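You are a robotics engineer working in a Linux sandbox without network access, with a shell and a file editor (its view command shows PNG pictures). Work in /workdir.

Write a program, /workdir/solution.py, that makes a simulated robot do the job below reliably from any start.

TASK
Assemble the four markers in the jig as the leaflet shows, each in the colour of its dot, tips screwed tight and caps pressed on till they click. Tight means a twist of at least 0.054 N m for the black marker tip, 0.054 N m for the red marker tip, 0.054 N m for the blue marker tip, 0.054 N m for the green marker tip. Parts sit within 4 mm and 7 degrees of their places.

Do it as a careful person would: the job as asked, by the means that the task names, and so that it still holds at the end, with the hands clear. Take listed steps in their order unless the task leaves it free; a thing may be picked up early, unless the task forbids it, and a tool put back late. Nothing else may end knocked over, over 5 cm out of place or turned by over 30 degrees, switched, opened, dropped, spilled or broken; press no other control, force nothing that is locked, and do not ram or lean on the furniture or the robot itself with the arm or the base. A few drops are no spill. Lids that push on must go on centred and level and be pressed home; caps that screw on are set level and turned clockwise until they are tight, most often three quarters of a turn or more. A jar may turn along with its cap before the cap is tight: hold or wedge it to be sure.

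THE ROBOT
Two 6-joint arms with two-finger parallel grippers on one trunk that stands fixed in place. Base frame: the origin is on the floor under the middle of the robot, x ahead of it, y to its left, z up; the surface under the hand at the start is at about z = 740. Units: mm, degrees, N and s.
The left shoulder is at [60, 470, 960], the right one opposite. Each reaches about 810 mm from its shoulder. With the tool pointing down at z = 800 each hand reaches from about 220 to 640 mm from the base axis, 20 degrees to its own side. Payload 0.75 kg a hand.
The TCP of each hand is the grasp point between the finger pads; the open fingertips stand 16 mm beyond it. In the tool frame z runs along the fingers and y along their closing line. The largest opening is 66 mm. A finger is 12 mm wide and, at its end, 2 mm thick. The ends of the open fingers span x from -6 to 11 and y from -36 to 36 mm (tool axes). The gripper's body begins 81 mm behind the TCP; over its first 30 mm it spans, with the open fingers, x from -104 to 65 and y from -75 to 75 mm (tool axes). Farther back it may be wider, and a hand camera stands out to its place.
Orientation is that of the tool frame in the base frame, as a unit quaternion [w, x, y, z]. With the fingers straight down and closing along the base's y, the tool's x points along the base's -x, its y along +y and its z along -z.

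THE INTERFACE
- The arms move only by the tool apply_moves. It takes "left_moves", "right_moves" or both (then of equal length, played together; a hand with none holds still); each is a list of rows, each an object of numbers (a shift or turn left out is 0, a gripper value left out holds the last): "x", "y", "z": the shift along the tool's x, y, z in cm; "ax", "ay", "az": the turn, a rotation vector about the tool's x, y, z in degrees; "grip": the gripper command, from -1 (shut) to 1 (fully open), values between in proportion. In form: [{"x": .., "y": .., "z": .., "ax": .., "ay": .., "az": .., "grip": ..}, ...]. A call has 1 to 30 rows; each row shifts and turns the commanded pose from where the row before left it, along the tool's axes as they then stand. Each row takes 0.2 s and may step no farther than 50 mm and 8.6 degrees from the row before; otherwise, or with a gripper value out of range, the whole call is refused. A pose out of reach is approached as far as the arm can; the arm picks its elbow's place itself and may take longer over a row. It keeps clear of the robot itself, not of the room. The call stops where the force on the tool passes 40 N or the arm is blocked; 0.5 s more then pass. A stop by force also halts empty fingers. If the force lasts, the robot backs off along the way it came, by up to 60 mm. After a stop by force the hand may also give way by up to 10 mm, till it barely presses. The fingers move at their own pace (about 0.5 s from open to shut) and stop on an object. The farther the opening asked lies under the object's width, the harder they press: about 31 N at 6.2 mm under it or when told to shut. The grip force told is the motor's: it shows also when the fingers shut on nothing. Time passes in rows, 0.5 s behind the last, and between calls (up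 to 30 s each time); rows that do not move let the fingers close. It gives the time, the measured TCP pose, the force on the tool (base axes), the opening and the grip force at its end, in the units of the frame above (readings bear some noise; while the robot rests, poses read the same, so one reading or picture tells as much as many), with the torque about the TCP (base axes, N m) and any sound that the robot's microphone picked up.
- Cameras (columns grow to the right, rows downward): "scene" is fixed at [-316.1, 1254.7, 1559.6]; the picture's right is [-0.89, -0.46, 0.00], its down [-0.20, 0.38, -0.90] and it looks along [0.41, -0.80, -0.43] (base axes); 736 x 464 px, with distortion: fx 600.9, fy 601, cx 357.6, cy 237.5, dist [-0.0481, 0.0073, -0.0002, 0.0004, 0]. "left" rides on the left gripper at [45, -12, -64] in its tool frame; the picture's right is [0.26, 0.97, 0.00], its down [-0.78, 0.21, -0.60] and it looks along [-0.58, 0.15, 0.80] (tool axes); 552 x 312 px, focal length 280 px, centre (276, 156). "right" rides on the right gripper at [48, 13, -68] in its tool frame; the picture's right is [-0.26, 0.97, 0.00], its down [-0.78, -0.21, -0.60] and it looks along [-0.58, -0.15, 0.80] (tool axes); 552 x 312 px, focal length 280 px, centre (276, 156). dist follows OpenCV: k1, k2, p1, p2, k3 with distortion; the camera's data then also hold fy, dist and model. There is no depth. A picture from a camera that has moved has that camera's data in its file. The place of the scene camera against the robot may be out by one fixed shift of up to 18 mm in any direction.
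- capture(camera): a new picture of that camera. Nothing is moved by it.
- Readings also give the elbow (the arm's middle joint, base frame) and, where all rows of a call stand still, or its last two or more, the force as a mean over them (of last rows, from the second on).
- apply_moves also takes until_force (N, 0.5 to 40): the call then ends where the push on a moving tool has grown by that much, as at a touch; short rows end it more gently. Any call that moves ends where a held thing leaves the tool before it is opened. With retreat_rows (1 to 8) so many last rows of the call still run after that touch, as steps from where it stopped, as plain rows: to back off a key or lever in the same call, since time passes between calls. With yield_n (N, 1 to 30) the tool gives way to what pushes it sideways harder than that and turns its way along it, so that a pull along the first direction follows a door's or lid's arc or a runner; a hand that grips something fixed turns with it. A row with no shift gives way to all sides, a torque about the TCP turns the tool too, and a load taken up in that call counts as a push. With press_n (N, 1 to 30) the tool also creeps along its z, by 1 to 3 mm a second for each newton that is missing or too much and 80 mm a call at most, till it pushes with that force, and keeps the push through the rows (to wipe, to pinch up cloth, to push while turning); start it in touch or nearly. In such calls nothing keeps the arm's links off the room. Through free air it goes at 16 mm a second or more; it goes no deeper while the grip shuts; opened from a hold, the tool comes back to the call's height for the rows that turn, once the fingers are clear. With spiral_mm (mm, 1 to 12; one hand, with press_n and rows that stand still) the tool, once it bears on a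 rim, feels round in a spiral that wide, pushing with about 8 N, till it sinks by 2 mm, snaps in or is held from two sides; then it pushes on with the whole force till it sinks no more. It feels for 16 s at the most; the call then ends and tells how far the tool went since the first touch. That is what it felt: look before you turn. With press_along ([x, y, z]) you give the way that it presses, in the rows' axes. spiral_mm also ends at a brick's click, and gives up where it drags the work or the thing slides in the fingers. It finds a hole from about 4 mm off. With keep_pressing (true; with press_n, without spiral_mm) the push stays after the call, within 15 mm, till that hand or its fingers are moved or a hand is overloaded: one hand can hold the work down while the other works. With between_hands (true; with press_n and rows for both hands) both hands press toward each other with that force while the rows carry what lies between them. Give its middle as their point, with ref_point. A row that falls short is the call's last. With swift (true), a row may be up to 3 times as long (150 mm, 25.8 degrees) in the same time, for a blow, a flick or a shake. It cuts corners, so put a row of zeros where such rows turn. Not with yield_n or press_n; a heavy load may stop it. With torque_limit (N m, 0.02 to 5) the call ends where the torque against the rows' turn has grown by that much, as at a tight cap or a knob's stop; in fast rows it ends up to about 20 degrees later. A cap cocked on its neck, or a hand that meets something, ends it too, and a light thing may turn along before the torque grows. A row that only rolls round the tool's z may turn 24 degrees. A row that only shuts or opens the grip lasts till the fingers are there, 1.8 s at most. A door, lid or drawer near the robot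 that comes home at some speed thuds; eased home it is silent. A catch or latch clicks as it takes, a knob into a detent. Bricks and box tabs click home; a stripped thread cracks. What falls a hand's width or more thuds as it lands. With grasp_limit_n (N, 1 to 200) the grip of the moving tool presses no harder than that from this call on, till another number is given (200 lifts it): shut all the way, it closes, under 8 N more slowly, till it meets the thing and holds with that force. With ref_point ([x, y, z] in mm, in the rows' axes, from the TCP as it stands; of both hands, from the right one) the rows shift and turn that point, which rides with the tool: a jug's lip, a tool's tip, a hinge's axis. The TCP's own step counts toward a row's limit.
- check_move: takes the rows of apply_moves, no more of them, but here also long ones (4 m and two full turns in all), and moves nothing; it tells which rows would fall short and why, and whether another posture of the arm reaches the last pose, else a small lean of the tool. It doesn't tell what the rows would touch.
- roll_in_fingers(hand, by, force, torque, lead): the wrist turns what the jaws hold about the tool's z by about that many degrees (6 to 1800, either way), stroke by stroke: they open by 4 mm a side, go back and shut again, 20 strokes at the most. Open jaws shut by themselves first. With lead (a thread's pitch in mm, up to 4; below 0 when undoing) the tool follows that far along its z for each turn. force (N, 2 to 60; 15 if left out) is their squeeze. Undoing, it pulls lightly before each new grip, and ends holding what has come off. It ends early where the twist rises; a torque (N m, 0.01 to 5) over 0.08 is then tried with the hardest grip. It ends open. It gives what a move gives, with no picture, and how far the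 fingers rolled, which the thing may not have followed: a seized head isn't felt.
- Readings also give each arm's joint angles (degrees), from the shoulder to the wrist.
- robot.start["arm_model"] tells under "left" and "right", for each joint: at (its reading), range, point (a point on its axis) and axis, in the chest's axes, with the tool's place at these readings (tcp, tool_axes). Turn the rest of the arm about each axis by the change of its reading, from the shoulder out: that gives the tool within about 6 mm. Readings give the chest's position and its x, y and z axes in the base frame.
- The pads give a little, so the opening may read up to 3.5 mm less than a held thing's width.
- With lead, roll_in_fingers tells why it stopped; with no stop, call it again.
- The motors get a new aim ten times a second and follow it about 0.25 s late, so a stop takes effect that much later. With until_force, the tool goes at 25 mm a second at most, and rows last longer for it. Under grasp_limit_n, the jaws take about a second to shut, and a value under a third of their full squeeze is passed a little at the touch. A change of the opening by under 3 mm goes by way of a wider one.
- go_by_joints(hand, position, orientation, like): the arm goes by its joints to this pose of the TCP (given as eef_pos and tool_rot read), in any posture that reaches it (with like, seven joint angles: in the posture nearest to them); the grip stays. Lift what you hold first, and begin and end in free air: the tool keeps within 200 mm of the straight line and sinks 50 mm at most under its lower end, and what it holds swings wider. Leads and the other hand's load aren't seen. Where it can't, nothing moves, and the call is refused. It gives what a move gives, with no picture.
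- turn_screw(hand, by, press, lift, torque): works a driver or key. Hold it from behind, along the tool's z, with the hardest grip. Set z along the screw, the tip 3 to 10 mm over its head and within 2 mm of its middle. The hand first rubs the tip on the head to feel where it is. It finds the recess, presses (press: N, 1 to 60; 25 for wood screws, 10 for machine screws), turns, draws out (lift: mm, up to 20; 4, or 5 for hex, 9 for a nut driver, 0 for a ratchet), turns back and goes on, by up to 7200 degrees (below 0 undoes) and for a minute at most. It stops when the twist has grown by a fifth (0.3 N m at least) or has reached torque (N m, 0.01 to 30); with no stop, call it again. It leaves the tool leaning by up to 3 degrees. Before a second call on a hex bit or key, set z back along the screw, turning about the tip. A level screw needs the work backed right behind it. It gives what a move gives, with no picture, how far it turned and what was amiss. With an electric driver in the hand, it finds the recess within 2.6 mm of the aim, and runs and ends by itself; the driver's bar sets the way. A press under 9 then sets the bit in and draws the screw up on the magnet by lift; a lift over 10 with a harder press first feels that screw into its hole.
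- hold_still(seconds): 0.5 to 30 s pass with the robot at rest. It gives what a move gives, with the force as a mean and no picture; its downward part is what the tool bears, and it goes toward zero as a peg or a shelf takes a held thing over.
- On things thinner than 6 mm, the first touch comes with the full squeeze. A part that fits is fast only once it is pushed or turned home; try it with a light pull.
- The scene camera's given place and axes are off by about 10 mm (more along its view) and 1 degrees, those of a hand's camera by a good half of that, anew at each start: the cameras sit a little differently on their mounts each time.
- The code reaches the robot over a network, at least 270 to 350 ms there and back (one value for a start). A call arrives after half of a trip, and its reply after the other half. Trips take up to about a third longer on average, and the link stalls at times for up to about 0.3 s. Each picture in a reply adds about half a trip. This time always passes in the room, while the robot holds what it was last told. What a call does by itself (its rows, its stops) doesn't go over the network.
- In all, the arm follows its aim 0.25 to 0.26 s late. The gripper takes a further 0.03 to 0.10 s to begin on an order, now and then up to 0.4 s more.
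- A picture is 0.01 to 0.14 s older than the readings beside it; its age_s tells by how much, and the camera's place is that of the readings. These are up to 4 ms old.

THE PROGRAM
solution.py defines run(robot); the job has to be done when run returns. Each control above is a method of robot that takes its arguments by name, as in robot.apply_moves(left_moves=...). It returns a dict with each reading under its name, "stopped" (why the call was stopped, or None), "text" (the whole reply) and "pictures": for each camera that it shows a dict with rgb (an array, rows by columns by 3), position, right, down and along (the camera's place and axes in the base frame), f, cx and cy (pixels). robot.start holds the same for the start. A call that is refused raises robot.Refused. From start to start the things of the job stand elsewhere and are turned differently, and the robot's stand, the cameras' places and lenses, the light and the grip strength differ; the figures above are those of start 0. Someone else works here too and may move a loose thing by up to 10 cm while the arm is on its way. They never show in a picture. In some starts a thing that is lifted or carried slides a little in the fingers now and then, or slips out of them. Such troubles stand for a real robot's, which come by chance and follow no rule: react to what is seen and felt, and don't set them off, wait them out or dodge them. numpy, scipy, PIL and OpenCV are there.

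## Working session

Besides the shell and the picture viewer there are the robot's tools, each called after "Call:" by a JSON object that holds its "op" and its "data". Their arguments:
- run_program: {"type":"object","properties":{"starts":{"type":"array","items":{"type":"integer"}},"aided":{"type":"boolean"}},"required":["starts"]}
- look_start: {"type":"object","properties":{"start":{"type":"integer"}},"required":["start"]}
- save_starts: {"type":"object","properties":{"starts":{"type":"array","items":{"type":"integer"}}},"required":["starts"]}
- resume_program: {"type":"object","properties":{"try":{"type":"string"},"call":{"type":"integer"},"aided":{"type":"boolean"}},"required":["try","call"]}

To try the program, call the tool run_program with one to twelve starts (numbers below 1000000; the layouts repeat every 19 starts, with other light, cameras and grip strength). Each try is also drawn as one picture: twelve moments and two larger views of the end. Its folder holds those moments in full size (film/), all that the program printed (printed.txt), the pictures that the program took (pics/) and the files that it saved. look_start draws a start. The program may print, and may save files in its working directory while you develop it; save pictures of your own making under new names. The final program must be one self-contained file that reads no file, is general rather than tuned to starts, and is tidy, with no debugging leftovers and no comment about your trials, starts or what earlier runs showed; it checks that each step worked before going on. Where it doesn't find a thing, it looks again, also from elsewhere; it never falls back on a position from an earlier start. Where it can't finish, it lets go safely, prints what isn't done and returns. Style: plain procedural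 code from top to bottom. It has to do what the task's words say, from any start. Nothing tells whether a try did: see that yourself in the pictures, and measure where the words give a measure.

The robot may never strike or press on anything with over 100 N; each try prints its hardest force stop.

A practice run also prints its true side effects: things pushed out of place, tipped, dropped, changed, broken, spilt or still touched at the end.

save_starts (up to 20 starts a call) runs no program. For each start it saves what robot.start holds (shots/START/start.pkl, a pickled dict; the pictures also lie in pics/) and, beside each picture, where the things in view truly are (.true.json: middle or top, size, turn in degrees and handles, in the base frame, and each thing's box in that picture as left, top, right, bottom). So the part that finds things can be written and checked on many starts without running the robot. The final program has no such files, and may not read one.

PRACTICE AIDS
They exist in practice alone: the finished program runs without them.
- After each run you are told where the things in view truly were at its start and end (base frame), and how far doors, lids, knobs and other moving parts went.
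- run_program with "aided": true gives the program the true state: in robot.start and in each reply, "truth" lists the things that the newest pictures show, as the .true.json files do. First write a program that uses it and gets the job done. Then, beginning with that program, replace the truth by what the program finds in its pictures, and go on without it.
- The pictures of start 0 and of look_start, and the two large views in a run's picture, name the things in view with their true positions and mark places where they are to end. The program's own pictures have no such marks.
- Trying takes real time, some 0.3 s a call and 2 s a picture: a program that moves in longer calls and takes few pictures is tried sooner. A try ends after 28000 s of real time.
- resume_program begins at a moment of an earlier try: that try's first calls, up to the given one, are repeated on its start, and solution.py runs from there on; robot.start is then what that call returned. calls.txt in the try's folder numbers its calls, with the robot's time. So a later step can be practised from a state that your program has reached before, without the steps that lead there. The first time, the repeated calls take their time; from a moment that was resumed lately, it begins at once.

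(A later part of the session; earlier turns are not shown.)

Call:
{"op": "run_program", "data": {"starts": [89,95,96,97,98,99,100,101,102,103], "aided": true}}

```text
start 89: the program ran to its end; ended at 1395 s after 678 calls; force stops 0; side effects: none; picture: runs/028_start89/film.png
truly, at the start (base frame, mm): marker jig middle [450.0, -90.0, 761.0], turned -90.0 degrees; black band barrel middle [611.0, 68.0, 779.0], turned -134.0 degrees; black ink core middle [461.0, 262.0, 789.0], turned -82.0 degrees; red band barrel middle [597.0, 168.0, 779.0], turned 163.0 degrees; red ink core middle [475.0, 159.0, 789.0], turned -82.0 degrees; blue band barrel middle [535.0, 15.0, 779.0], turned 58.0 degrees; blue ink core middle [454.0, 313.0, 789.0], turned -82.0 degrees; green band barrel middle [297.0, 260.0, 779.0], turned 6.0 degrees; green ink core middle [468.0, 210.0, 789.0], turned -82.0 degrees; black marker tip middle [569.0, -220.0, 766.0], turned 90.0 degrees; black marker cap middle [301.0, -406.0, 760.0], turned 126.0 degrees; red marker tip middle [552.0, -92.0, 766.0], turned 147.0 degrees; red marker cap middle [376.0, -251.0, 760.0], turned -100.0 degrees; blue marker tip middle [380.0, -538.0, 766.0], turned -45.0 degrees; blue marker cap middle [322.0, -119.0, 760.0], turned 154.0 degrees; green marker tip middle [602.0, -497.0, 766.0], turned 88.0 degrees
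truly, at the end (base frame, mm): marker jig middle [450.0, -90.0, 761.0], turned -90.0 degrees; black band barrel middle [450.0, 23.0, 795.0], turned 70.0 degrees; red band barrel middle [450.0, -53.0, 795.0], turned -11.0 degrees; red ink core middle [450.0, -53.0, 803.0], turned 134.0 degrees; blue band barrel middle [450.0, -128.0, 795.0], turned -102.0 degrees; green band barrel middle [450.0, -203.0, 795.0], turned 134.0 degrees; black marker tip middle [450.0, 23.0, 860.0], turned 145.0 degrees; black marker cap middle [450.0, 23.0, 875.0], turned 144.0 degrees; red marker tip middle [450.0, -53.0, 860.0], turned 168.0 degrees; red marker cap middle [450.0, -53.0, 875.0], turned -129.0 degrees; blue marker tip middle [450.0, -128.0, 860.0], turned 20.0 degrees; blue marker cap middle [450.0, -128.0, 875.0], turned 139.0 degrees; green marker tip middle [450.0, -203.0, 860.0], turned 112.0 degrees; green marker cap middle [450.0, -203.0, 875.0], turned -76.0 degrees; tip rack middle [450.0, -395.0, 749.0], turned -90.0 degrees; barrel rack middle [431.0, 233.0, 749.0], turned -82.0 degrees

start 95: the program ran to its end; ended at 1261 s after 633 calls; force stops 0; side effects: none; picture: runs/028_start95/film.png
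truly, at the start (base frame, mm): marker jig middle [450.0, -90.0, 761.0], turned -90.0 degrees; black band barrel middle [356.0, -70.0, 779.0], turned 86.0 degrees; black ink core middle [484.0, 281.0, 789.0], turned -86.0 degrees; red band barrel middle [382.0, 86.0, 779.0], turned 1.0 degrees; red ink core middle [492.0, 178.0, 789.0], turned -86.0 degrees; blue band barrel middle [279.0, 263.0, 779.0], turned 127.0 degrees; blue ink core middle [480.0, 333.0, 789.0], turned -86.0 degrees; green band barrel middle [264.0, -3.0, 779.0], turned 76.0 degrees; green ink core middle [488.0, 229.0, 789.0], turned -86.0 degrees; black marker tip middle [565.0, -388.0, 766.0], turned 168.0 degrees; black marker cap middle [692.0, -356.0, 760.0], turned 82.0 degrees; red marker tip middle [473.0, -611.0, 766.0], turned -5.0 degrees; red marker cap middle [281.0, -102.0, 760.0], turned 175.0 degrees; blue marker tip middle [358.0, -489.0, 766.0], turned -109.0 degrees; blue marker cap middle [619.0, -388.0, 760.0], turned -121.0 degrees; green marker tip middle [544.0, -294.0, 766.0], turned 41.0 degrees
truly, at the end (base frame, mm): marker jig middle [450.0, -90.0, 761.0], turned -90.0 degrees; black band barrel middle [450.0, 22.0, 795.0], turned -60.0 degrees; red band barrel middle [450.0, -53.0, 795.0], turned -155.0 degrees; red ink core middle [449.0, -52.0, 803.0], turned 134.0 degrees; blue band barrel middle [450.0, -128.0, 795.0], turned -45.0 degrees; green band barrel middle [450.0, -203.0, 795.0], turned -102.0 degrees; black marker tip middle [450.0, 22.0, 860.0], turned -143.0 degrees; black marker cap middle [450.0, 22.0, 875.0], turned 113.0 degrees; red marker tip middle [450.0, -53.0, 860.0], turned 95.0 degrees; red marker cap middle [450.0, -53.0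, 875.0], turned 159.0 degrees; blue marker tip middle [450.0, -128.0, 860.0], turned -24.0 degrees; blue marker cap middle [450.0, -128.0, 875.0], turned -91.0 degrees; green marker tip middle [450.0, -203.0, 860.0], turned 86.0 degrees; green marker cap middle [450.0, -203.0, 875.0], turned 152.0 degrees; tip rack middle [450.0, -395.0, 749.0], turned -90.0 degrees; barrel rack middle [455.0, 254.0, 749.0], turned -85.0 degrees

start 96: the program ran to its end; ended at 1447 s after 687 calls; force stops 0; side effects: none; picture: runs/028_start96/film.png
truly, at the start (base frame, mm): marker jig middle [450.0, 60.0, 761.0], turned -90.0 degrees; black band barrel middle [313.0, 74.0, 779.0], turned -101.0 degrees; black ink core middle [500.0, 403.0, 789.0], turned -92.0 degrees; red band barrel middle [573.0, 210.0, 779.0], turned -141.0 degrees; red ink core middle [496.0, 299.0, 789.0], turned -92.0 degrees; blue band barrel middle [380.0, 567.0, 779.0], turned 114.0 degrees; blue ink core middle [502.0, 455.0, 789.0], turned -92.0 degrees; green band barrel middle [297.0, 364.0, 779.0], turned -132.0 degrees; green ink core middle [498.0, 351.0, 789.0], turned -92.0 degrees; black marker tip middle [570.0, -435.0, 766.0], turned -149.0 degrees; black marker cap middle [362.0, -231.0, 760.0], turned 99.0 degrees; red marker tip middle [374.0, -26.0, 766.0], turned 52.0 degrees; red marker cap middle [501.0, -411.0, 760.0], turned -131.0 degrees; blue marker tip middle [347.0, -123.0, 766.0], turned 39.0 degrees; blue marker cap middle [585.0, -349.0, 760.0], turned -34.0 degrees; green marker cap middle [285.0, -198.0, 760.0], turned -100.0 degrees
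truly, at the end (base frame, mm): marker jig middle [450.0, 60.0, 761.0], turned -90.0 degrees; black band barrel middle [450.0, 172.0, 795.0], turned 132.0 degrees; red band barrel middle [450.0, 98.0, 795.0], turned 74.0 degrees; blue band barrel middle [450.0, 23.0, 795.0], turned -91.0 degrees; green band barrel middle [450.0, -53.0, 795.0], turned 80.0 degrees; black marker tip middle [450.0, 172.0, 860.0], turned -17.0 degrees; black marker cap middle [450.0, 172.0, 875.0], turned 157.0 degrees; red marker tip middle [450.0, 98.0, 860.0], turned 155.0 degrees; red marker cap middle [450.0, 98.0, 875.0], turned -40.0 degrees; blue marker tip middle [450.0, 23.0, 860.0], turned 68.0 degrees; blue marker cap middle [450.0, 23.0, 875.0], turned -2.0 degrees; green marker tip middle [450.0, -53.0, 860.0], turned 102.0 degrees; green marker cap middle [450.0, -53.0, 875.0], turned -116.0 degrees; barrel rack middle [465.0, 380.0, 749.0], turned -91.0 degrees; tip rack middle [450.0, -245.0, 749.0], turned -90.0 degrees

start 97: the program ran to its end; ended at 1319 s after 628 calls; force stops 0; side effects: none; picture: runs/028_start97/film.png
truly, at the start (base frame, mm): marker jig middle [443.0, 121.0, 761.0], turned 12.0 degrees; black band barrel middle [644.0, 319.0, 779.0], turned -119.0 degrees; black ink core middle [450.0, 359.0, 789.0], turned -88.0 degrees; red band barrel middle [655.0, 179.0, 779.0], turned -6.0 degrees; red ink core middle [453.0, 256.0, 789.0], turned -88.0 degrees; blue band barrel middle [649.0, 479.0, 779.0], turned 54.0 degrees; blue ink core middle [448.0, 411.0, 789.0], turned -88.0 degrees; green band barrel middle [544.0, 322.0, 779.0], turned -136.0 degrees; green ink core middle [452.0, 308.0, 789.0], turned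 -88.0 degrees; black marker tip middle [587.0, -421.0, 766.0], turned 28.0 degrees; black marker cap middle [607.0, -30.0, 760.0], turned -56.0 degrees; red marker tip middle [713.0, -304.0, 766.0], turned -172.0 degrees; red marker cap middle [344.0, -125.0, 760.0], turned 161.0 degrees; blue marker tip middle [332.0, -288.0, 766.0], turned -146.0 degrees; blue marker cap middle [469.0, 12.0, 760.0], turned -36.0 degrees; green marker tip middle [625.0, -243.0, 766.0], turned -151.0 degrees
truly, at the end (base frame, mm): marker jig middle [443.0, 121.0, 761.0], turned 12.0 degrees; black band barrel middle [333.0, 97.0, 795.0], turned 48.0 degrees; red band barrel middle [406.0, 113.0, 795.0], turned -163.0 degrees; blue band barrel middle [479.0, 129.0, 795.0], turned -133.0 degrees; green band barrel middle [553.0, 145.0, 795.0], turned 59.0 degrees; black marker tip middle [333.0, 97.0, 860.0], turned 126.0 degrees; black marker cap middle [333.0, 97.0, 875.0], turned -42.0 degrees; red marker tip middle [406.0, 113.0, 860.0], turned -88.0 degrees; red marker cap middle [406.0, 113.0, 875.0], turned 177.0 degrees; blue marker tip middle [479.0, 129.0, 860.0], turned -77.0 degrees; blue marker cap middle [479.0, 129.0, 875.0], turned -52.0 degrees; green marker tip middle [553.0, 145.0, 860.0], turned -44.0 degrees; green marker cap middle [553.0, 145.0, 875.0], turned -124.0 degrees; barrel rack middle [417.0, 333.0, 749.0], turned -88.0 degrees; tip rack middle [500.0, -245.0, 749.0], turned -90.0 degrees

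start 98: the program ran to its end; ended at 1316 s after 667 calls; force stops 0; side effects: none; picture: runs/028_start98/film.png
truly, at the start (base frame, mm): marker jig middle [450.0, 10.0, 761.0], turned -90.0 degrees; black band barrel middle [591.0, 342.0, 779.0], turned 47.0 degrees; black ink core middle [433.0, 349.0, 789.0], turned -94.0 degrees; red band barrel middle [476.0, 374.0, 779.0], turned -110.0 degrees; red ink core middle [427.0, 245.0, 789.0], turned -94.0 degrees; blue band barrel middle [348.0, 178.0, 779.0], turned 29.0 degrees; blue ink core middle [436.0, 401.0, 789.0], turned -94.0 degrees; green band barrel middle [581.0, 281.0, 779.0], turned -43.0 degrees; green ink core middle [430.0, 297.0, 789.0], turned -94.0 degrees; black marker tip middle [551.0, -379.0, 766.0], turned 30.0 degrees; black marker cap middle [536.0, 37.0, 760.0], turned 141.0 degrees; red marker tip middle [283.0, -275.0, 766.0], turned 48.0 degrees; red marker cap middle [509.0, -425.0, 760.0], turned -19.0 degrees; blue marker tip middle [300.0, -326.0, 766.0], turned 117.0 degrees; blue marker cap middle [286.0, -216.0, 760.0], turned -20.0 degrees; green marker tip middle [350.0, -170.0, 766.0], turned 40.0 degrees
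truly, at the end (base frame, mm): marker jig middle [450.0, 10.0, 761.0], turned -90.0 degrees; black band barrel middle [450.0, 122.0, 795.0], turned -128.0 degrees; red band barrel middle [450.0, 48.0, 795.0], turned 64.0 degrees; blue band barrel middle [450.0, -28.0, 795.0], turned -122.0 degrees; green band barrel middle [450.0, -103.0, 795.0], turned 128.0 degrees; black marker tip middle [450.0, 122.0, 860.0], turned 141.0 degrees; black marker cap middle [450.0, 122.0, 875.0], turned 144.0 degrees; red marker tip middle [450.0, 48.0, 860.0], turned -114.0 degrees; red marker cap middle [450.0, 48.0, 875.0], turned 86.0 degrees; blue marker tip middle [450.0, -28.0, 860.0], turned 131.0 degrees; blue marker cap middle [450.0, -28.0, 875.0], turned -21.0 degrees; green marker tip middle [450.0, -103.0, 860.0], turned 107.0 degrees; barrel rack middle [399.0, 326.0, 749.0], turned -93.0 degrees; tip rack middle [450.0, -295.0, 749.0], turned -90.0 degrees

start 99: the program ran to its end; ended at 1387 s after 697 calls; force stops 0; side effects: none; picture: runs/028_start99/film.png
truly, at the start (base frame, mm): marker jig middle [507.0, 83.0, 761.0], turned 111.0 degrees; black band barrel middle [619.0, 359.0, 779.0], turned -19.0 degrees; black ink core middle [506.0, 418.0, 789.0], turned -90.0 degrees; red band barrel middle [593.0, 434.0, 779.0], turned -86.0 degrees; red ink core middle [506.0, 314.0, 789.0], turned -90.0 degrees; blue band barrel middle [345.0, 341.0, 779.0], turned -32.0 degrees; blue ink core middle [506.0, 470.0, 789.0], turned -90.0 degrees; green band barrel middle [651.0, 433.0, 779.0], turned 38.0 degrees; green ink core middle [506.0, 366.0, 789.0], turned -90.0 degrees; black marker tip middle [644.0, -333.0, 766.0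], turned 87.0 degrees; black marker cap middle [639.0, -30.0, 760.0], turned -53.0 degrees; red marker tip middle [657.0, -386.0, 766.0], turned -86.0 degrees; red marker cap middle [662.0, -170.0, 760.0], turned -55.0 degrees; blue marker tip middle [358.0, -50.0, 766.0], turned -130.0 degrees; blue marker cap middle [327.0, -222.0, 760.0], turned -177.0 degrees; green marker tip middle [348.0, 64.0, 766.0], turned 64.0 degrees
truly, at the end (base frame, mm): marker jig middle [507.0, 83.0, 761.0], turned 111.0 degrees; blue band barrel middle [494.0, 118.0, 795.0], turned 174.0 degrees; green band barrel middle [466.0, 188.0, 795.0], turned -166.0 degrees; black marker cap middle [547.0, -22.0, 875.0], turned -65.0 degrees; red marker cap middle [520.0, 48.0, 875.0], turned -39.0 degrees; blue marker cap middle [494.0, 118.0, 875.0], turned -149.0 degrees; green marker tip middle [466.0, 188.0, 860.0], turned 99.0 degrees; green marker cap middle [466.0, 188.0, 875.0], turned -92.0 degrees; barrel rack middle [475.0, 392.0, 749.0], turned -90.0 degrees; tip rack middle [500.0, -245.0, 749.0], turned -90.0 degrees

start 100: the program ran to its end; ended at 1617 s after 753 calls; force stops 0; side effects: none; picture: runs/028_start100/film.png
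truly, at the start (base frame, mm): marker jig middle [500.0, 10.0, 761.0], turned -90.0 degrees; black band barrel middle [571.0, 270.0, 779.0], turned -170.0 degrees; black ink core middle [409.0, 260.0, 789.0], turned -93.0 degrees; red band barrel middle [556.0, 496.0, 779.0], turned 16.0 degrees; red ink core middle [403.0, 156.0, 789.0], turned -93.0 degrees; blue band barrel middle [588.0, 378.0, 779.0], turned -158.0 degrees; blue ink core middle [412.0, 312.0, 789.0], turned -93.0 degrees; green band barrel middle [556.0, 451.0, 779.0], turned 79.0 degrees; green ink core middle [406.0, 208.0, 789.0], turned -93.0 degrees; black marker tip middle [683.0, -333.0, 766.0], turned -72.0 degrees; black marker cap middle [380.0, -183.0, 760.0], turned 20.0 degrees; red marker tip middle [401.0, -234.0, 766.0], turned -146.0 degrees; red marker cap middle [378.0, -111.0, 760.0], turned 126.0 degrees; blue marker tip middle [645.0, -417.0, 766.0], turned -82.0 degrees; blue marker cap middle [618.0, -101.0, 760.0], turned -36.0 degrees; green marker tip middle [416.0, 18.0, 766.0], turned -63.0 degrees
truly, at the end (base frame, mm): marker jig middle [500.0, 10.0, 761.0], turned -90.0 degrees; black band barrel middle [500.0, 123.0, 795.0], turned 39.0 degrees; red band barrel middle [500.0, 47.0, 795.0], turned -110.0 degrees; blue band barrel middle [500.0, -27.0, 795.0], turned 48.0 degrees; green band barrel middle [500.0, -102.0, 795.0], turned 87.0 degrees; black marker tip middle [500.0, 123.0, 860.0], turned 50.0 degrees; black marker cap middle [500.0, 123.0, 875.0], turned 45.0 degrees; red marker tip middle [500.0, 47.0, 860.0], turned 14.0 degrees; red marker cap middle [500.0, 47.0, 875.0], turned 143.0 degrees; blue marker tip middle [500.0, -27.0,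 860.0], turned 14.0 degrees; blue marker cap middle [500.0, -27.0, 875.0], turned -23.0 degrees; green marker cap middle [500.0, -102.0, 875.0], turned 1.0 degrees; barrel rack middle [375.0, 237.0, 749.0], turned -94.0 degrees; tip rack middle [500.0, -295.0, 749.0], turned -90.0 degrees

start 101: the program ran to its end; ended at 1372 s after 688 calls; force stops 0; side effects: none; picture: runs/028_start101/film.png
truly, at the start (base frame, mm): marker jig middle [450.0, -40.0, 761.0], turned -90.0 degrees; black band barrel middle [434.0, 383.0, 779.0], turned -56.0 degrees; black ink core middle [566.0, 299.0, 789.0], turned -92.0 degrees; red band barrel middle [411.0, 164.0, 779.0], turned -76.0 degrees; red ink core middle [562.0, 195.0, 789.0], turned -92.0 degrees; blue band barrel middle [333.0, 262.0, 779.0], turned 22.0 degrees; blue ink core middle [568.0, 351.0, 789.0], turned -92.0 degrees; green band barrel middle [562.0, -67.0, 779.0], turned 75.0 degrees; green ink core middle [564.0, 247.0, 789.0], turned -92.0 degrees; black marker tip middle [545.0, -248.0, 766.0], turned -172.0 degrees; black marker cap middle [709.0, -297.0, 760.0], turned -91.0 degrees; red marker tip middle [337.0, -536.0, 766.0], turned -21.0 degrees; red marker cap middle [348.0, -236.0, 760.0], turned -94.0 degrees; blue marker tip middle [309.0, -373.0, 766.0], turned -73.0 degrees; blue marker cap middle [542.0, -14.0, 760.0], turned 11.0 degrees; green marker tip middle [324.0, -67.0, 766.0], turned -116.0 degrees
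truly, at the end (base frame, mm): marker jig middle [450.0, -40.0, 761.0], turned -90.0 degrees; black band barrel middle [450.0, 73.0, 795.0], turned 137.0 degrees; red band barrel middle [450.0, -3.0, 795.0], turned 128.0 degrees; blue band barrel middle [450.0, -78.0, 795.0], turned -138.0 degrees; green band barrel middle [450.0, -153.0, 795.0], turned -64.0 degrees; black marker tip middle [450.0, 73.0, 860.0], turned -79.0 degrees; black marker cap middle [450.0, 73.0, 875.0], turned -45.0 degrees; red marker tip middle [450.0, -3.0, 860.0], turned 33.0 degrees; red marker cap middle [450.0, -3.0, 875.0], turned -80.0 degrees; blue marker tip middle [450.0, -78.0, 860.0], turned 11.0 degrees; blue marker cap middle [450.0, -78.0, 875.0], turned -50.0 degrees; green marker tip middle [450.0, -153.0, 860.0], turned -87.0 degrees; green marker cap middle [450.0, -153.0, 875.0], turned -117.0 degrees; tip rack middle [450.0, -345.0, 749.0], turned -90.0 degrees; barrel rack middle [534.0, 275.0, 749.0], turned -92.0 degrees

start 102: the program ran to its end; ended at 1383 s after 692 calls; force stops 0; side effects: none; picture: runs/028_start102/film.png
truly, at the start (base frame, mm): marker jig middle [429.0, 33.0, 761.0], turned -87.0 degrees; black band barrel middle [609.0, 32.0, 779.0], turned -104.0 degrees; black ink core middle [621.0, 374.0, 789.0], turned -92.0 degrees; red band barrel middle [458.0, 361.0, 779.0], turned 37.0 degrees; red ink core middle [617.0, 270.0, 789.0], turned -92.0 degrees; blue band barrel middle [399.0, 386.0, 779.0], turned -52.0 degrees; blue ink core middle [623.0, 426.0, 789.0], turned -92.0 degrees; green band barrel middle [491.0, 284.0, 779.0], turned 91.0 degrees; green ink core middle [619.0, 322.0, 789.0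], turned -92.0 degrees; black marker tip middle [600.0, -72.0, 766.0], turned 78.0 degrees; black marker cap middle [393.0, -359.0, 760.0], turned 132.0 degrees; red marker tip middle [599.0, -207.0, 766.0], turned 124.0 degrees; red marker cap middle [646.0, -152.0, 760.0], turned 111.0 degrees; blue marker tip middle [347.0, -308.0, 766.0], turned 86.0 degrees; blue marker cap middle [620.0, -363.0, 760.0], turned 42.0 degrees; green marker tip middle [667.0, -404.0, 766.0], turned -171.0 degrees
truly, at the end (base frame, mm): marker jig middle [429.0, 33.0, 761.0], turned -87.0 degrees; black band barrel middle [423.0, 146.0, 795.0], turned 142.0 degrees; red band barrel middle [427.0, 71.0, 795.0], turned 136.0 degrees; blue band barrel middle [432.0, -4.0, 795.0], turned -43.0 degrees; green band barrel middle [436.0, -80.0, 795.0], turned -90.0 degrees; black marker tip middle [423.0, 146.0, 860.0], turned -173.0 degrees; black marker cap middle [423.0, 146.0, 875.0], turned -166.0 degrees; red marker tip middle [427.0, 71.0, 860.0], turned 123.0 degrees; red marker cap middle [427.0, 71.0, 875.0], turned 138.0 degrees; blue marker tip middle [432.0, -4.0, 860.0], turned -28.0 degrees; blue marker cap middle [432.0, -4.0, 875.0], turned 57.0 degrees; green marker tip middle [436.0, -80.0, 860.0], turned -81.0 degrees; green marker cap middle [436.0, -80.0, 875.0], turned 109.0 degrees; tip rack middle [500.0, -295.0, 749.0], turned -90.0 degrees; barrel rack middle [588.0, 351.0, 749.0], turned -92.0 degrees

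start 103: the program ran to its end; ended at 1288 s after 645 calls; force stops 0; side effects: none; picture: runs/028_start103/film.png
truly, at the start (base frame, mm): marker jig middle [450.0, -40.0, 761.0], turned -90.0 degrees; black band barrel middle [599.0, 211.0, 779.0], turned 121.0 degrees; black ink core middle [426.0, 266.0, 789.0], turned -110.0 degrees; red band barrel middle [520.0, 174.0, 779.0], turned -118.0 degrees; red ink core middle [391.0, 169.0, 789.0], turned -110.0 degrees; blue band barrel middle [609.0, 383.0, 779.0], turned 176.0 degrees; blue ink core middle [444.0, 315.0, 789.0], turned -110.0 degrees; green band barrel middle [554.0, 300.0, 779.0], turned 149.0 degrees; green ink core middle [408.0, 217.0, 789.0], turned -110.0 degrees; black marker tip middle [342.0, -92.0, 766.0], turned 139.0 degrees; black marker cap middle [343.0, -142.0, 760.0], turned -66.0 degrees; red marker tip middle [559.0, -474.0, 766.0], turned 75.0 degrees; red marker cap middle [296.0, -426.0, 760.0], turned -103.0 degrees; blue marker tip middle [324.0, -49.0, 766.0], turned 13.0 degrees; blue marker cap middle [331.0, -247.0, 760.0], turned 106.0 degrees; green marker tip middle [581.0, -14.0, 766.0], turned 28.0 degrees
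truly, at the end (base frame, mm): marker jig middle [450.0, -40.0, 761.0], turned -90.0 degrees; black band barrel middle [450.0, 72.0, 795.0], turned -43.0 degrees; red band barrel middle [450.0, -3.0, 795.0], turned 88.0 degrees; blue band barrel middle [450.0, -78.0, 795.0], turned -5.0 degrees; green band barrel middle [450.0, -153.0, 795.0], turned -56.0 degrees; black marker tip middle [450.0, 72.0, 860.0], turned -175.0 degrees; black marker cap middle [450.0, 72.0, 875.0], turned -53.0 degrees; red marker tip middle [450.0, -3.0, 860.0], turned 160.0 degrees; red marker cap middle [450.0, -3.0, 875.0], turned -103.0 degrees; blue marker tip middle [450.0, -78.0, 860.0], turned 40.0 degrees; blue marker cap middle [450.0, -78.0, 875.0], turned 106.0 degrees; green marker tip middle [450.0, -153.0, 860.0], turned 30.0 degrees; green marker cap middle [450.0, -153.0, 875.0], turned 145.0 degrees; tip rack middle [450.0, -345.0, 749.0], turned -90.0 degrees; barrel rack middle [387.0, 253.0, 749.0], turned -110.0 degrees
```

```bash
cd /workdir && python3 dev/s.py 028 8
```

```text
028_start100 calls/t 752 1611.0 cpu 57 adv 26 snaps 4 rel 900 900 899 900 misses 0 settle 0.9 minq 0.55 sight green-tip@524 
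       524 1138.7 sight green-tip True q0.55 [508.5 -107.8 835.2] d [0.1 -5.7 0.0] T [500, -109] z835 y-53 t4 rel 900/1090 barrel y-151 z757
       529 1147.1 !! stopped in row 7 (right hand): the held thing left the tool; the commanded pose is now the measured one {}
       530 1151.0 stroke missed
028_start101 calls/t 687 1367.3 cpu 53 adv 23 snaps 4 rel 900 899 900 899 misses 8 settle 1.0 minq 0.72 sight red-tip@341 
       97 217.6 enter left blue-barrel <h-60 t30> ([0.7 0.4 3.1] [-0.6 -0.3 5.7] [1.2 -1.2 6.0]) -> False
       163 339.5 enter right green-barrel <h45 t25> ([0.0 -0.0 4.5] [-1.3 0.1 4.2] [0.5 0.0 4.8]) -> False
028_start102 calls/t 691 1378.3 cpu 51 adv 22 snaps 4 rel 901 900 901 900 misses 0 settle 1.2 minq 0.67 sight blue-core@124 
       68 165.1 held green-barrel True q0.95 [30.5 -1.1 76.0] d [2.3 -1.1 4.5] dpitch -0.3 mid [376.1 -72.2 840.2] T [374, -78] z800 y44 t1
028_start103 calls/t 644 1282.8 cpu 54 adv 23 snaps 4 rel 900 900 901 900 misses 0 settle 1.1 minq 0.72 sight black-core@173 
028_start89 calls/t 677 1390.0 cpu 56 adv 25 snaps 4 rel 900 899 901 900 misses 3 settle 1.1 minq 0.75 sight green-core@237 
       574 1182.2 sight black-cap False q0.00 [308.4 -405.1 740.0] d [0.0 0.0 0.0] T [345, -452] z740 y127 t0 
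       575 1185.4 pick right black-cap <h90 t25> -> False
       591 1231.0 inspect black-cap [308.4 -405.1 740.0] -> True mid [352.8 -451.9 760.8] axis [0.0 0.0 1.0] False T [345, -452] z740 y127 t0
028_start95 calls/t 632 1256.1 cpu 50 adv 23 snaps 4 rel 901 900 900 900 misses 1 settle 1.0 minq 0.73 sight green-barrel@117 
028_start96 calls/t 686 1441.4 cpu 52 adv 25 snaps 4 rel 899 899 900 901 misses 1 settle 1.1 minq 0.76 sight green-barrel@157 
       605 1252.6 sight red-cap False q0.11 [260.4 -38.9 738.8] d [0.0 0.0 0.0] T [267, -112] z740 y-72 t0 
       606 1256.0 pick left red-cap <h-75 t5> -> False
       622 1305.5 inspect red-cap [260.4 -38.9 738.8] -> True mid [267.6 -113.1 760.2] axis [0.0 0.0 1.0] False T [267, -112] z740 y-72 t0
028_start97 calls/t 627 1312.7 cpu 54 adv 24 snaps 4 rel 901 898 900 897 misses 1 settle 0.9 minq 0.7 sight green-barrel@129 
       523 1087.6 sight green-cap False q0.00 [396.6 -30.9 740.0] d [0.0 0.0 0.0] 
       524 1090.9 pick left green-cap <h-60 t15> -> False
       540 1139.4 inspect green-cap [396.6 -30.9 740.0] -> True mid [407.8 -114.7 761.4] axis [0.0 0.0 1.0] False 
028_start98 calls/t 666 1310.8 cpu 49 adv 23 snaps 4 rel 900 899 900 900 misses 0 settle 1.1 minq 0.66 sight black-core@259 
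028_start99 calls/t 696 1381.8 cpu 60 adv 23 snaps 4 rel 900 899 900 900 misses 0 settle 0.9 minq 0.69 sight red-barrel@162 
```

```bash
cd /workdir && awk '$1>=488 && $1<=570' runs/028_start100/out.txt | sed 's/  */ /g' | cut -c1-200
```

```text
 491 1079.1 stroke True wedge 0 felt -0.028 twist 0.00974 F [-7.1 -5.2 -3.7] off [-0.3 0.1 -0.3] w 20 22.6
 492 1079.1 sight green-tip True q0.84 [507.0 -103.3 836.1] d [0.2 -0.1 0.1] T [500, -103] z835 y21 t0 rel 613/620 barrel y-4 z756
 493 1085.0 settle True 0 [-0.3 -0.2 -0.3]
 497 1094.1 stroke True wedge 0 felt 0.0425 twist -0.0197 F [-1.7 -1.7 0.2] off [-0.1 0.1 -0.1] w 20 22.3
 498 1094.1 sight green-tip True q0.89 [507.2 -102.9 834.8] d [0.2 0.3 -0.1] T [500, -103] z834 y78 t0 rel 887/930 barrel y-33 z756
 499 1098.8 settle True 0 [-0.3 -0.0 -0.5]
 503 1105.1 stroke True wedge 2.4 felt 0.00362 twist 0.000247 F [-5.0 -2.2 0.4] off [-1.6 1.0 -1.2] w 20 21.7
 504 1105.1 sight green-tip True q0.86 [508.3 -102.5 834.9] d [1.1 0.4 0.1] T [500, -103] z834 y38 t0 rel 900/970 barrel y-60 z756
 506 1110.2 settle True 1 [-0.2 -0.5 0.5]
 510 1116.9 stroke True wedge 2.4 felt 0.121 twist -0.0292 F [-11.6 -7.4 -0.2] off [-1.5 2.1 1.2] w 20 21.6
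 511 1116.9 sight green-tip True q0.86 [508.4 -102.0 835.0] d [0.2 0.5 0.1] T [500, -103] z834 y4 t0 rel 900/1010 barrel y-94 z756
 513 1122.1 settle True 1 [0.3 0.8 0.7]
 517 1128.8 stroke True wedge 2.4 felt 0.042 twist -0.0399 F [8.7 7.8 1.0] off [-2.3 2.2 -2.5] w 20.4 21.9
 518 1128.8 sight green-tip True q0.85 [508.4 -102.1 835.1] d [0.0 -0.1 0.1] T [500, -103] z834 y-22 t0 rel 900/1050 barrel y-120 z756
 519 1132.1 settle True 0 [0.2 0.0 -0.8]
 523 1138.7 stroke True wedge 2.4 felt 0.0343 twist 0.0301 F [9.4 8.5 0.2] off [-2.0 1.0 -2.9] w 20 22.2
 524 1138.7 sight green-tip True q0.55 [508.5 -107.8 835.2] d [0.1 -5.7 0.0] T [500, -109] z835 y-53 t4 rel 900/1090 barrel y-151 z757
 527 1145.6 settle True 2 [0.5 -0.3 1.7]
 529 1147.1 !! stopped in row 7 (right hand): the held thing left the tool; the commanded pose is now the measured one {}
 530 1151.0 stroke missed
 531 1153.6 ADVANCE green-tip
 531 1153.6 screw green-tip
 531 1153.6 plan_strokes green-tip -> (right 0 (194 -116))
 534 1162.2 sight green-tip True q0.91 [506.6 -102.8 835.2] d [-2.0 5.0 0.0] T [500, -103] z834 y-52 t0 rel 900/1090 barrel y-150 z756
 535 1164.6 settle True 1 [0.3 0.8 1.5]
 536 1166.9 settle True 1 [-1.3 0.1 2.3]
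 537 1166.9 sight green-tip True q0.89 [506.3 -103.0 834.7] d [-0.3 -0.2 -0.4] T [500, -103] z834 y-52 t0 rel 900/1090 barrel y-150 z756
 538 1169.2 settle True 1 [-0.7 -0.0 0.1]
 540 1174.7 settle True 1 [0.4 0.1 -1.1]
 544 1180.9 stroke True wedge 2.4 felt 0.0663 twist 0.0198 F [0.8 0.9 -1.9] off [-1.4 2.2 -3.6] w 20 22
 545 1180.9 sight green-tip True q0.87 [508.1 -102.3 834.8] d [1.8 0.7 0.1] T [500, -103] z834 y-85 t0 rel 900/1130 barrel y177 z756
 548 1188.0 settle True 2 [0.1 0.4 0.9]
 552 1194.9 stroke True wedge 2.4 felt 0.0427 twist 0.0202 F [-10.8 -8.4 -0.9] off [-1.4 1.6 -1.4] w 20 22.4
 553 1194.9 sight green-tip True q0.83 [508.0 -101.9 835.1] d [-0.1 0.4 0.2] T [500, -103] z834 y-112 t0 rel 899/1170 barrel y149 z756
 554 1198.2 settle True 0 [0.1 -0.4 -1.9]
 558 1204.5 stroke True wedge 2.4 felt 0.0531 twist 3.79e-05 F [-1.1 -0.6 -0.5] off [-1.5 1.2 -3.5] w 20 22.1
 559 1204.5 sight green-tip True q0.85 [508.1 -102.1 835.2] d [0.0 -0.3 0.1] T [500, -103] z834 y-145 t0 rel 900/1210 barrel y117 z756
 562 1211.3 settle True 2 [-0.7 -1.1 -1.1]
 566 1218.2 stroke True wedge 2.4 felt 0.131 twist 0.0199 F [-8.4 -5.9 -2.2] off [-1.3 1.3 -2.6] w 20 21.8
 567 1218.2 sight green-tip True q0.85 [508.0 -101.6 835.1] d [-0.1 0.6 -0.1] T [500, -102] z834 y-174 t0 rel 899/1250 barrel y87 z756
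 568 1221.7 ADVANCE black-tip
 568 1221.7 plan_move black-tip -> (right <h15 t20> <h60 t20> black-tip)
```

View /workdir/runs/028_start98/film.png

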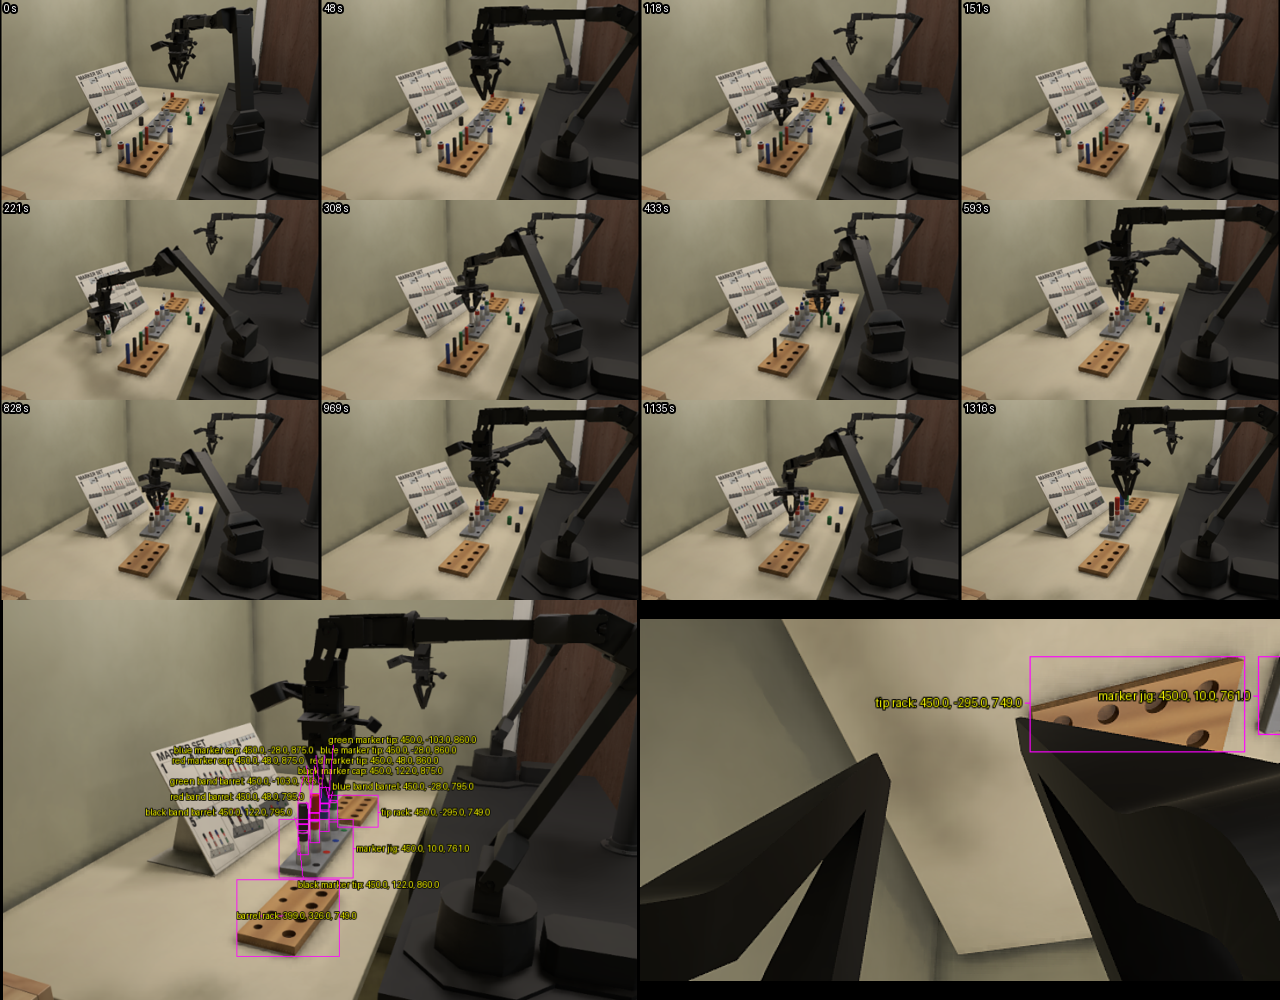

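```bash
cd /workdir && grep -n "rel \|stroke " runs/028_start97/out.txt | sed 's/  */ /g' | awk '{ if ($3=="sight" || $4=="sight") {print $0} else {print $0} }' | sed 's/F \[.*//; s/ q0.*T / T /' | cut -c1-120 | tail -62
```

```text
193: 280 597.4 stroke True wedge 0 felt -0.0131 twist 0.011 
194: 281 597.4 sight green-tip True T [553, 145] z834 y109 t0 rel 874/900 barrel y-174 z756
196: 286 608.9 stroke True wedge 0 felt 0.0734 twist 0.0103 
197: 287 608.9 sight green-tip True T [553, 144] z834 y69 t0 rel 885/940 barrel y157 z756
199: 292 618.7 stroke True wedge 2.4 felt 0.0888 twist 0.0527 
200: 293 618.7 sight green-tip True T [552, 145] z834 y29 t0 rel 895/980 barrel y127 z756
202: 298 629.5 stroke True wedge 2.4 felt 0.0834 twist 0.0108 
203: 299 629.5 sight green-tip True T [553, 144] z834 y-10 t0 rel 899/1020 barrel y92 z756
205: 304 639.9 stroke True wedge 2.4 felt 0.147 twist 0.0517 
206: 305 639.9 sight green-tip True T [553, 145] z834 y-44 t0 rel 901/1060 barrel y60 z756
229: 332 703.2 sight blue-barrel True T [479, 128] z756 y9 t0 
235: 343 721.4 sight blue-tip True T [479, 129] z838 y-116 t0 rel 0/0 barrel y9 z756
239: 346 729.8 sight blue-tip True T [479, 129] z838 y-116 t0 rel 0/0 barrel y9 z756
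242: 349 734.3 sight blue-tip True T [479, 129] z838 y-116 t0 rel 0/0 barrel y9 z756
245: 355 747.4 stroke True wedge 0 felt 0.0318 twist -0.0503 
246: 356 747.4 sight blue-tip True T [479, 128] z837 y-65 t0 rel 306/310 barrel y6 z756
248: 361 761.7 stroke True wedge 0 felt 0.00199 twist 6.4e-05 
249: 362 761.7 sight blue-tip True T [479, 129] z835 y-15 t0 rel 613/620 barrel y3 z756
251: 367 776.3 stroke True wedge 0 felt 0.0466 twist -0.0401 
252: 368 776.3 sight blue-tip True T [480, 129] z834 y35 t0 rel 885/930 barrel y-35 z756
254: 373 786.8 stroke True wedge 2.4 felt 0.172 twist 0.0297 
255: 374 786.8 sight blue-tip True T [479, 129] z834 y0 t0 rel 899/970 barrel y-56 z756
257: 379 796.3 stroke True wedge 2.4 felt 0.129 twist 0.0192 
258: 380 796.3 sight blue-tip True T [479, 129] z834 y-39 t0 rel 898/1010 barrel y-96 z756
260: 385 805.6 stroke True wedge 2.4 felt 0.059 twist -0.0294 
261: 386 805.6 sight blue-tip True T [479, 129] z834 y-76 t0 rel 898/1050 barrel y-133 z756
272: 398 836.2 sight red-barrel True T [406, 113] z756 y-22 t0 
278: 408 853.1 sight red-tip True T [407, 114] z838 y-127 t0 rel 0/0 barrel y-22 z756
282: 412 866.5 sight red-tip True T [407, 114] z838 y-127 t0 rel 0/0 barrel y-22 z756
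285: 415 871.1 sight red-tip True T [407, 114] z838 y-127 t0 rel 0/0 barrel y-22 z756
288: 421 884.3 stroke True wedge 0 felt -0.0183 twist -0.0201 
289: 422 884.3 sight red-tip True T [407, 114] z837 y-77 t0 rel 308/310 barrel y-24 z756
291: 427 898.6 stroke True wedge 0 felt 0.00264 twist 0.0499 
292: 428 898.6 sight red-tip True T [406, 113] z835 y-27 t0 rel 615/620 barrel y-27 z756
294: 433 913.0 stroke True wedge 0 felt 0.0182 twist -0.0209 
295: 434 913.0 sight red-tip True T [406, 113] z834 y23 t0 rel 890/930 barrel y-62 z756
297: 439 923.5 stroke True wedge 2.4 felt 0.144 twist 0.04 
298: 440 923.5 sight red-tip True T [406, 113] z834 y-18 t0 rel 901/970 barrel y-92 z756
300: 445 932.9 stroke True wedge 2.4 felt 0.0976 twist 0.0113 
301: 446 932.9 sight red-tip True T [406, 113] z834 y-53 t0 rel 900/1010 barrel y-128 z756
303: 451 942.2 stroke True wedge 2.4 felt 0.0439 twist 0.0303 
304: 452 942.2 sight red-tip True T [406, 113] z834 y-88 t0 rel 900/1050 barrel y-163 z756
315: 465 973.5 sight black-barrel True T [333, 96] z756 y-166 t0 
321: 474 989.1 sight black-tip True T [334, 97] z838 y88 t0 rel 0/0 barrel y-166 z756
325: 478 1002.2 sight black-tip True T [334, 97] z838 y88 t0 rel 0/0 barrel y-166 z756
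328: 481 1006.7 sight black-tip True T [334, 97] z838 y88 t0 rel 0/0 barrel y-166 z756
331: 487 1019.9 stroke True wedge 0 felt 0.0071 twist -0.0104 
332: 488 1019.9 sight black-tip True T [333, 97] z837 y138 t0 rel 307/310 barrel y-169 z756
334: 494 1035.7 stroke True wedge 0 felt 0.0112 twist -0.0203 
335: 495 1035.7 sight black-tip True T [333, 97] z835 y-171 t0 rel 613/620 barrel y-172 z756
337: 500 1050.1 stroke True wedge 0 felt 0.0508 twist 0.00976 
338: 501 1050.1 sight black-tip True T [333, 97] z834 y-121 t0 rel 888/930 barrel y153 z756
340: 506 1060.9 stroke True wedge 2.4 felt 0.0411 twist 0.00166 
341: 507 1060.9 sight black-tip True T [333, 97] z834 y-155 t0 rel 893/970 barrel y124 z756
343: 512 1070.3 stroke True wedge 2.4 felt 0.137 twist 0.000732 
344: 513 1070.3 sight black-tip True T [333, 97] z834 y167 t0 rel 896/1010 barrel y89 z756
346: 518 1079.6 stroke True wedge 2.4 felt 0.0567 twist 0.0116 
347: 519 1079.6 sight black-tip True T [332, 97] z834 y126 t0 rel 897/1050 barrel y49 z756
365: 552 1170.3 sight green-tip True T [553, 145] z834 y-44 t0 rel 901/823 barrel y60 z756
384: 573 1206.9 sight blue-tip True T [479, 129] z834 y-76 t0 rel 898/894 barrel y-133 z756
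403: 594 1246.5 sight red-tip True T [406, 113] z834 y-88 t0 rel 900/696 barrel y-163 z756
422: 616 1293.1 sight black-tip True T [332, 97] z834 y126 t0 rel 897/628 barrel y49 z756
```

```bash
cd /workdir && cat > dev/t1.py <<'E'
import glob,re,sys,numpy as np,collections
rows=[]
for d in sorted(sum([glob.glob(f'/workdir/runs/{p}*') for p in sys.argv[1].split(',')],[])):
    try: L=open(d+'/out.txt').read().splitlines()
    except: continue
    cur={};last=None;plan={}
    for l in L:
        m=re.search(r'plan_strokes (\w+)-tip -> \((\w+) (\d+)',l)
        if m: plan[m[1]]=(m[2],int(m[3]))
        m=re.search(r'stroke True wedge (\S+) felt (\S+).* w \S+ (\S+)',l)
        if m: last=(float(m[1]),float(m[2]),float(m[3]))
        m=re.search(r'sight (\w+)-tip.* rel (-?\d+)/',l)
        if m and last: cur.setdefault(m[1],[]).append((*last,int(m[2])));last=None
    for c,v in cur.items(): rows.append((d[-12:],c,plan.get(c),v))
print(sorted(collections.Counter(v[-1][3] for *_,v in rows).items()))
for k in range(5):
    print(k,sorted(collections.Counter(w[k][3] for *_,v in rows if len(w:=[s for s in v if s[0]>0])>k).items()))
print('n wedged',sorted(collections.Counter(sum(s[0]>0 for s in v) for *_,v in rows).items()))
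for d,c,p,v in rows:
    if v[-1][3]<899: print(d,c,p,'grip',v[-1][2],[(s[3],round(s[1],3)) for s in v[-5:]])
F=np.array([s[1] for *_,v in rows for s in v if s[0]>0]);print('wedged felt',F.mean(),F.std(),len(F))
for lo,hi in ((0,700),(700,870),(870,884),(884,888),(888,892),(892,897),(897,905)):
    F=np.array([s[1] for *_,v in rows for s in v if s[0]==0 and lo<=s[3]<hi]);
    if len(F): print('free',lo,hi,len(F),F.mean().round(4),(F.std()/len(F)**.5).round(4))
for lo,hi in ((880,892),(892,896),(896,899),(899,905)):
    F=np.array([s[1] for *_,v in rows for s in v if s[0]>0 and lo<=s[3]<hi]);
    if len(F): print('wedged',lo,hi,len(F),F.mean().round(4),(F.std()/len(F)**.5).round(4))
E
python3 dev/t1.py 024,025,026,027,028
```

```text
[(897, 1), (898, 1), (899, 37), (900, 116), (901, 38)]
0 [(890, 1), (892, 2), (893, 2), (894, 1), (895, 2), (897, 1), (898, 2), (899, 28), (900, 128), (901, 26)]
1 [(896, 1), (898, 3), (899, 28), (900, 136), (901, 25)]
2 [(897, 1), (898, 1), (899, 37), (900, 116), (901, 38)]
3 [(900, 20), (901, 7)]
4 [(899, 1), (900, 15), (901, 1)]
n wedged [(3, 166), (4, 10), (5, 1), (6, 4), (7, 2), (8, 9), (9, 1)]
/028_start97 blue ('left', 0) grip 22.3 [(613, 0.002), (885, 0.047), (899, 0.172), (898, 0.129), (898, 0.059)]
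/028_start97 black ('left', 0) grip 22.0 [(613, 0.011), (888, 0.051), (893, 0.041), (896, 0.137), (897, 0.057)]
wedged felt 0.09699207054380664 0.04621803534225442 662
free 0 700 627 -0.0433 0.0021
free 700 870 101 -0.0644 0.0061
free 870 884 12 -0.0458 0.0195
free 884 888 39 0.0215 0.0064
free 888 892 62 0.0264 0.0066
free 892 897 84 0.0256 0.0072
free 897 905 23 0.0413 0.012
wedged 880 892 1 0.0819 0.0
wedged 892 896 7 0.0699 0.0113
wedged 896 899 9 0.0879 0.0097
wedged 899 905 645 0.0974 0.0018
```

```bash
cd /workdir && ls . dev | head -100; grep -il "crack\|strip" runs/*/out.txt runs/*/printed.txt 2>/dev/null | head; cat > dev/t2.py <<'E'
import glob,re,sys,numpy as np,collections,pickle
for d in sorted(sum([glob.glob(f'/workdir/runs/{p}*') for p in sys.argv[1].split(',')],[])):
    try: L=open(d+'/out.txt').read().splitlines()
    except: continue
    cur={};last=None;plan={}
    for l in L:
        m=re.search(r'plan_strokes (\w+)-tip -> \((\w+) (\d+)',l)
        if m: plan[m[1]]=(m[2],int(m[3]))
        m=re.search(r'stroke True wedge (\S+) felt (\S+).* off (\[.*\]) w \S+ (\S+)',l)
        if m: last=(float(m[1]),float(m[2]),m[3],float(m[4]))
        m=re.search(r'sight (\w+)-tip.* T (\[.*?\]).* rel (-?\d+)/',l)
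        if m and last: cur.setdefault(m[1],[]).append((*last,int(m[3]),m[2]));last=None
    for c,v in cur.items():
        w=[s for s in v if s[0]>0]
        if w and w[0][4]<898: print(d[-12:],c,plan[c],w[0][5],'grip',w[0][3],'free',[s[4] for s in v if s[0]==0][-1],[(s[4],s[2]) for s in w])
E
python3 dev/t2.py 024,025,026,027,028
```

```text
.:
__pycache__
dev
pics
runs
shots
solution.py
src
src_027
start0

dev:
all1.sh
an1.py
an10.py
an11.py
an12.py
an13.py
an14.py
an2.py
an3.py
an4.py
an5.py
an6.py
an7.py
an8.py
an9.py
build.sh
cal.py
col.pkl
drop.py
e1.py
e2.py
ed.py
fake.py
fakeall.sh
fing.pkl
g.py
h.py
lastcmd.py
lay2.py
lay3.py
layouts.py
lib0.py
lib1.py
m.png
m2.png
mk.sh
mont.py
plot.py
put.py
res.py
s.py
shape.pkl
st.sh
t1.py
t2.py
t3.py
t4.py
t5.py
t6.py
t7.py
t8.py
t9.py
truth.pkl
u1.py
u2.py
u3.py
u4.py
u5.py
u6.py
u7.py
v1.py
v2.py
v3.py
v4.py
v5.py
v6.py
v7.py
v8.py
vis0.py
w1.py
w2.py
w3.py
w4.py
w5.py
w6.py
w7.py
w8.py
/024_start42 blue ('left', 0) [494, 117] grip 26.9 free 890 [(897, '[1.1 1.3 3.1]'), (900, '[0.1 2.0 -3.0]'), (900, '[-0.2 3.1 -2.6]'), (900, '[0.2 2.4 -0.6]')]
/024_start46 blue ('right', 0) [450, -78] grip 22.1 free 885 [(892, '[-3.4 1.3 -2.6]'), (900, '[-2.3 1.9 0.8]'), (900, '[-3.1 1.2 -0.7]')]
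/024_start52 red ('right', 15) [451, -2] grip 20.8 free 888 [(890, '[-2.5 1.8 -1.4]'), (899, '[-3.1 2.6 -0.6]'), (899, '[-3.1 2.1 -0.1]')]
/026_start76 black ('left', 10) [450, 22] grip 20.0 free 883 [(893, '[2.1 3.0 -2.6]'), (899, '[3.1 2.4 -0.8]'), (900, '[2.3 2.4 -0.5]'), (900, '[2.6 2.5 1.0]'), (899, '[2.0 2.5 -1.8]'), (899, '[2.1 2.8 -0.9]'), (899, '[2.5 1.1 -0.2]')]
/026_start81 red ('left', 20) [500, 47] grip 26.1 free 884 [(892, '[1.9 2.7 -0.7]'), (901, '[2.2 4.3 -0.6]'), (901, '[2.4 3.0 1.2]'), (901, '[1.5 2.3 3.1]'), (901, '[2.9 3.3 -0.7]'), (901, '[2.3 3.6 -0.1]')]
/026_start85 red ('left', 0) [500, 97] grip 21.6 free 883 [(894, '[0.9 2.7 -1.2]'), (900, '[1.3 2.8 -0.6]'), (900, '[0.9 2.6 -1.8]')]
/027_start94 red ('right', 15) [451, -3] grip 32.9 free 891 [(895, '[-3.4 1.7 -0.5]'), (900, '[-3.2 1.5 1.4]'), (900, '[-3.6 2.2 2.1]')]
/028_start97 green ('left', 15) [552, 145] grip 22.0 free 885 [(895, '[1.9 3.9 -2.5]'), (899, '[1.2 3.3 -2.1]'), (901, '[2.1 3.1 -1.1]')]
/028_start97 black ('left', 0) [333, 97] grip 21.8 free 888 [(893, '[1.6 2.8 -1.2]'), (896, '[2.5 2.6 -1.2]'), (897, '[1.2 2.3 -1.3]')]
```

```bash
cd /workdir && for d in runs/0*; do if [ -f $d/out.txt ]; then grep -o "wedge [0-9.]*" $d/out.txt | sort | uniq -c | awk -v d=${d:5:3} '{print d, $3, $1}'; fi; done | awk '{k=$1" "$2; n[k]+=$3} END {for (k in n) print k, n[k]}' | sort | tr '\n' ';'; echo; ls runs | cut -c1-3 | uniq -c | tr '\n' ' '; echo; grep -h "wedge [3-9]" runs/*/out.txt | sed 's/  */ /g' | cut -c1-140 | head -30
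```

```text
022 0 11;022 0.5 2;022 1 4;022 1.5 4;022 2 4;022 2.5 2;023 0 5;023 0.5 2;023 1 4;023 1.5 4;023 2 4;023 2.5 2;024 0 215;024 2.4 169;025 0 95;025 2.4 68;026 0 216;026 2.4 154;027 0 243;027 2.4 136;028 0 179;028 2.4 135;
      1 002       1 003       2 004       3 005       1 006       1 007       1 008       1 009       1 010       1 011       1 012       1 013       1 014       1 015       1 016       8 017       1 018      10 019       1 020       6 021       1 022       1 023      12 024       6 025      12 026      10 027      10 028 
```

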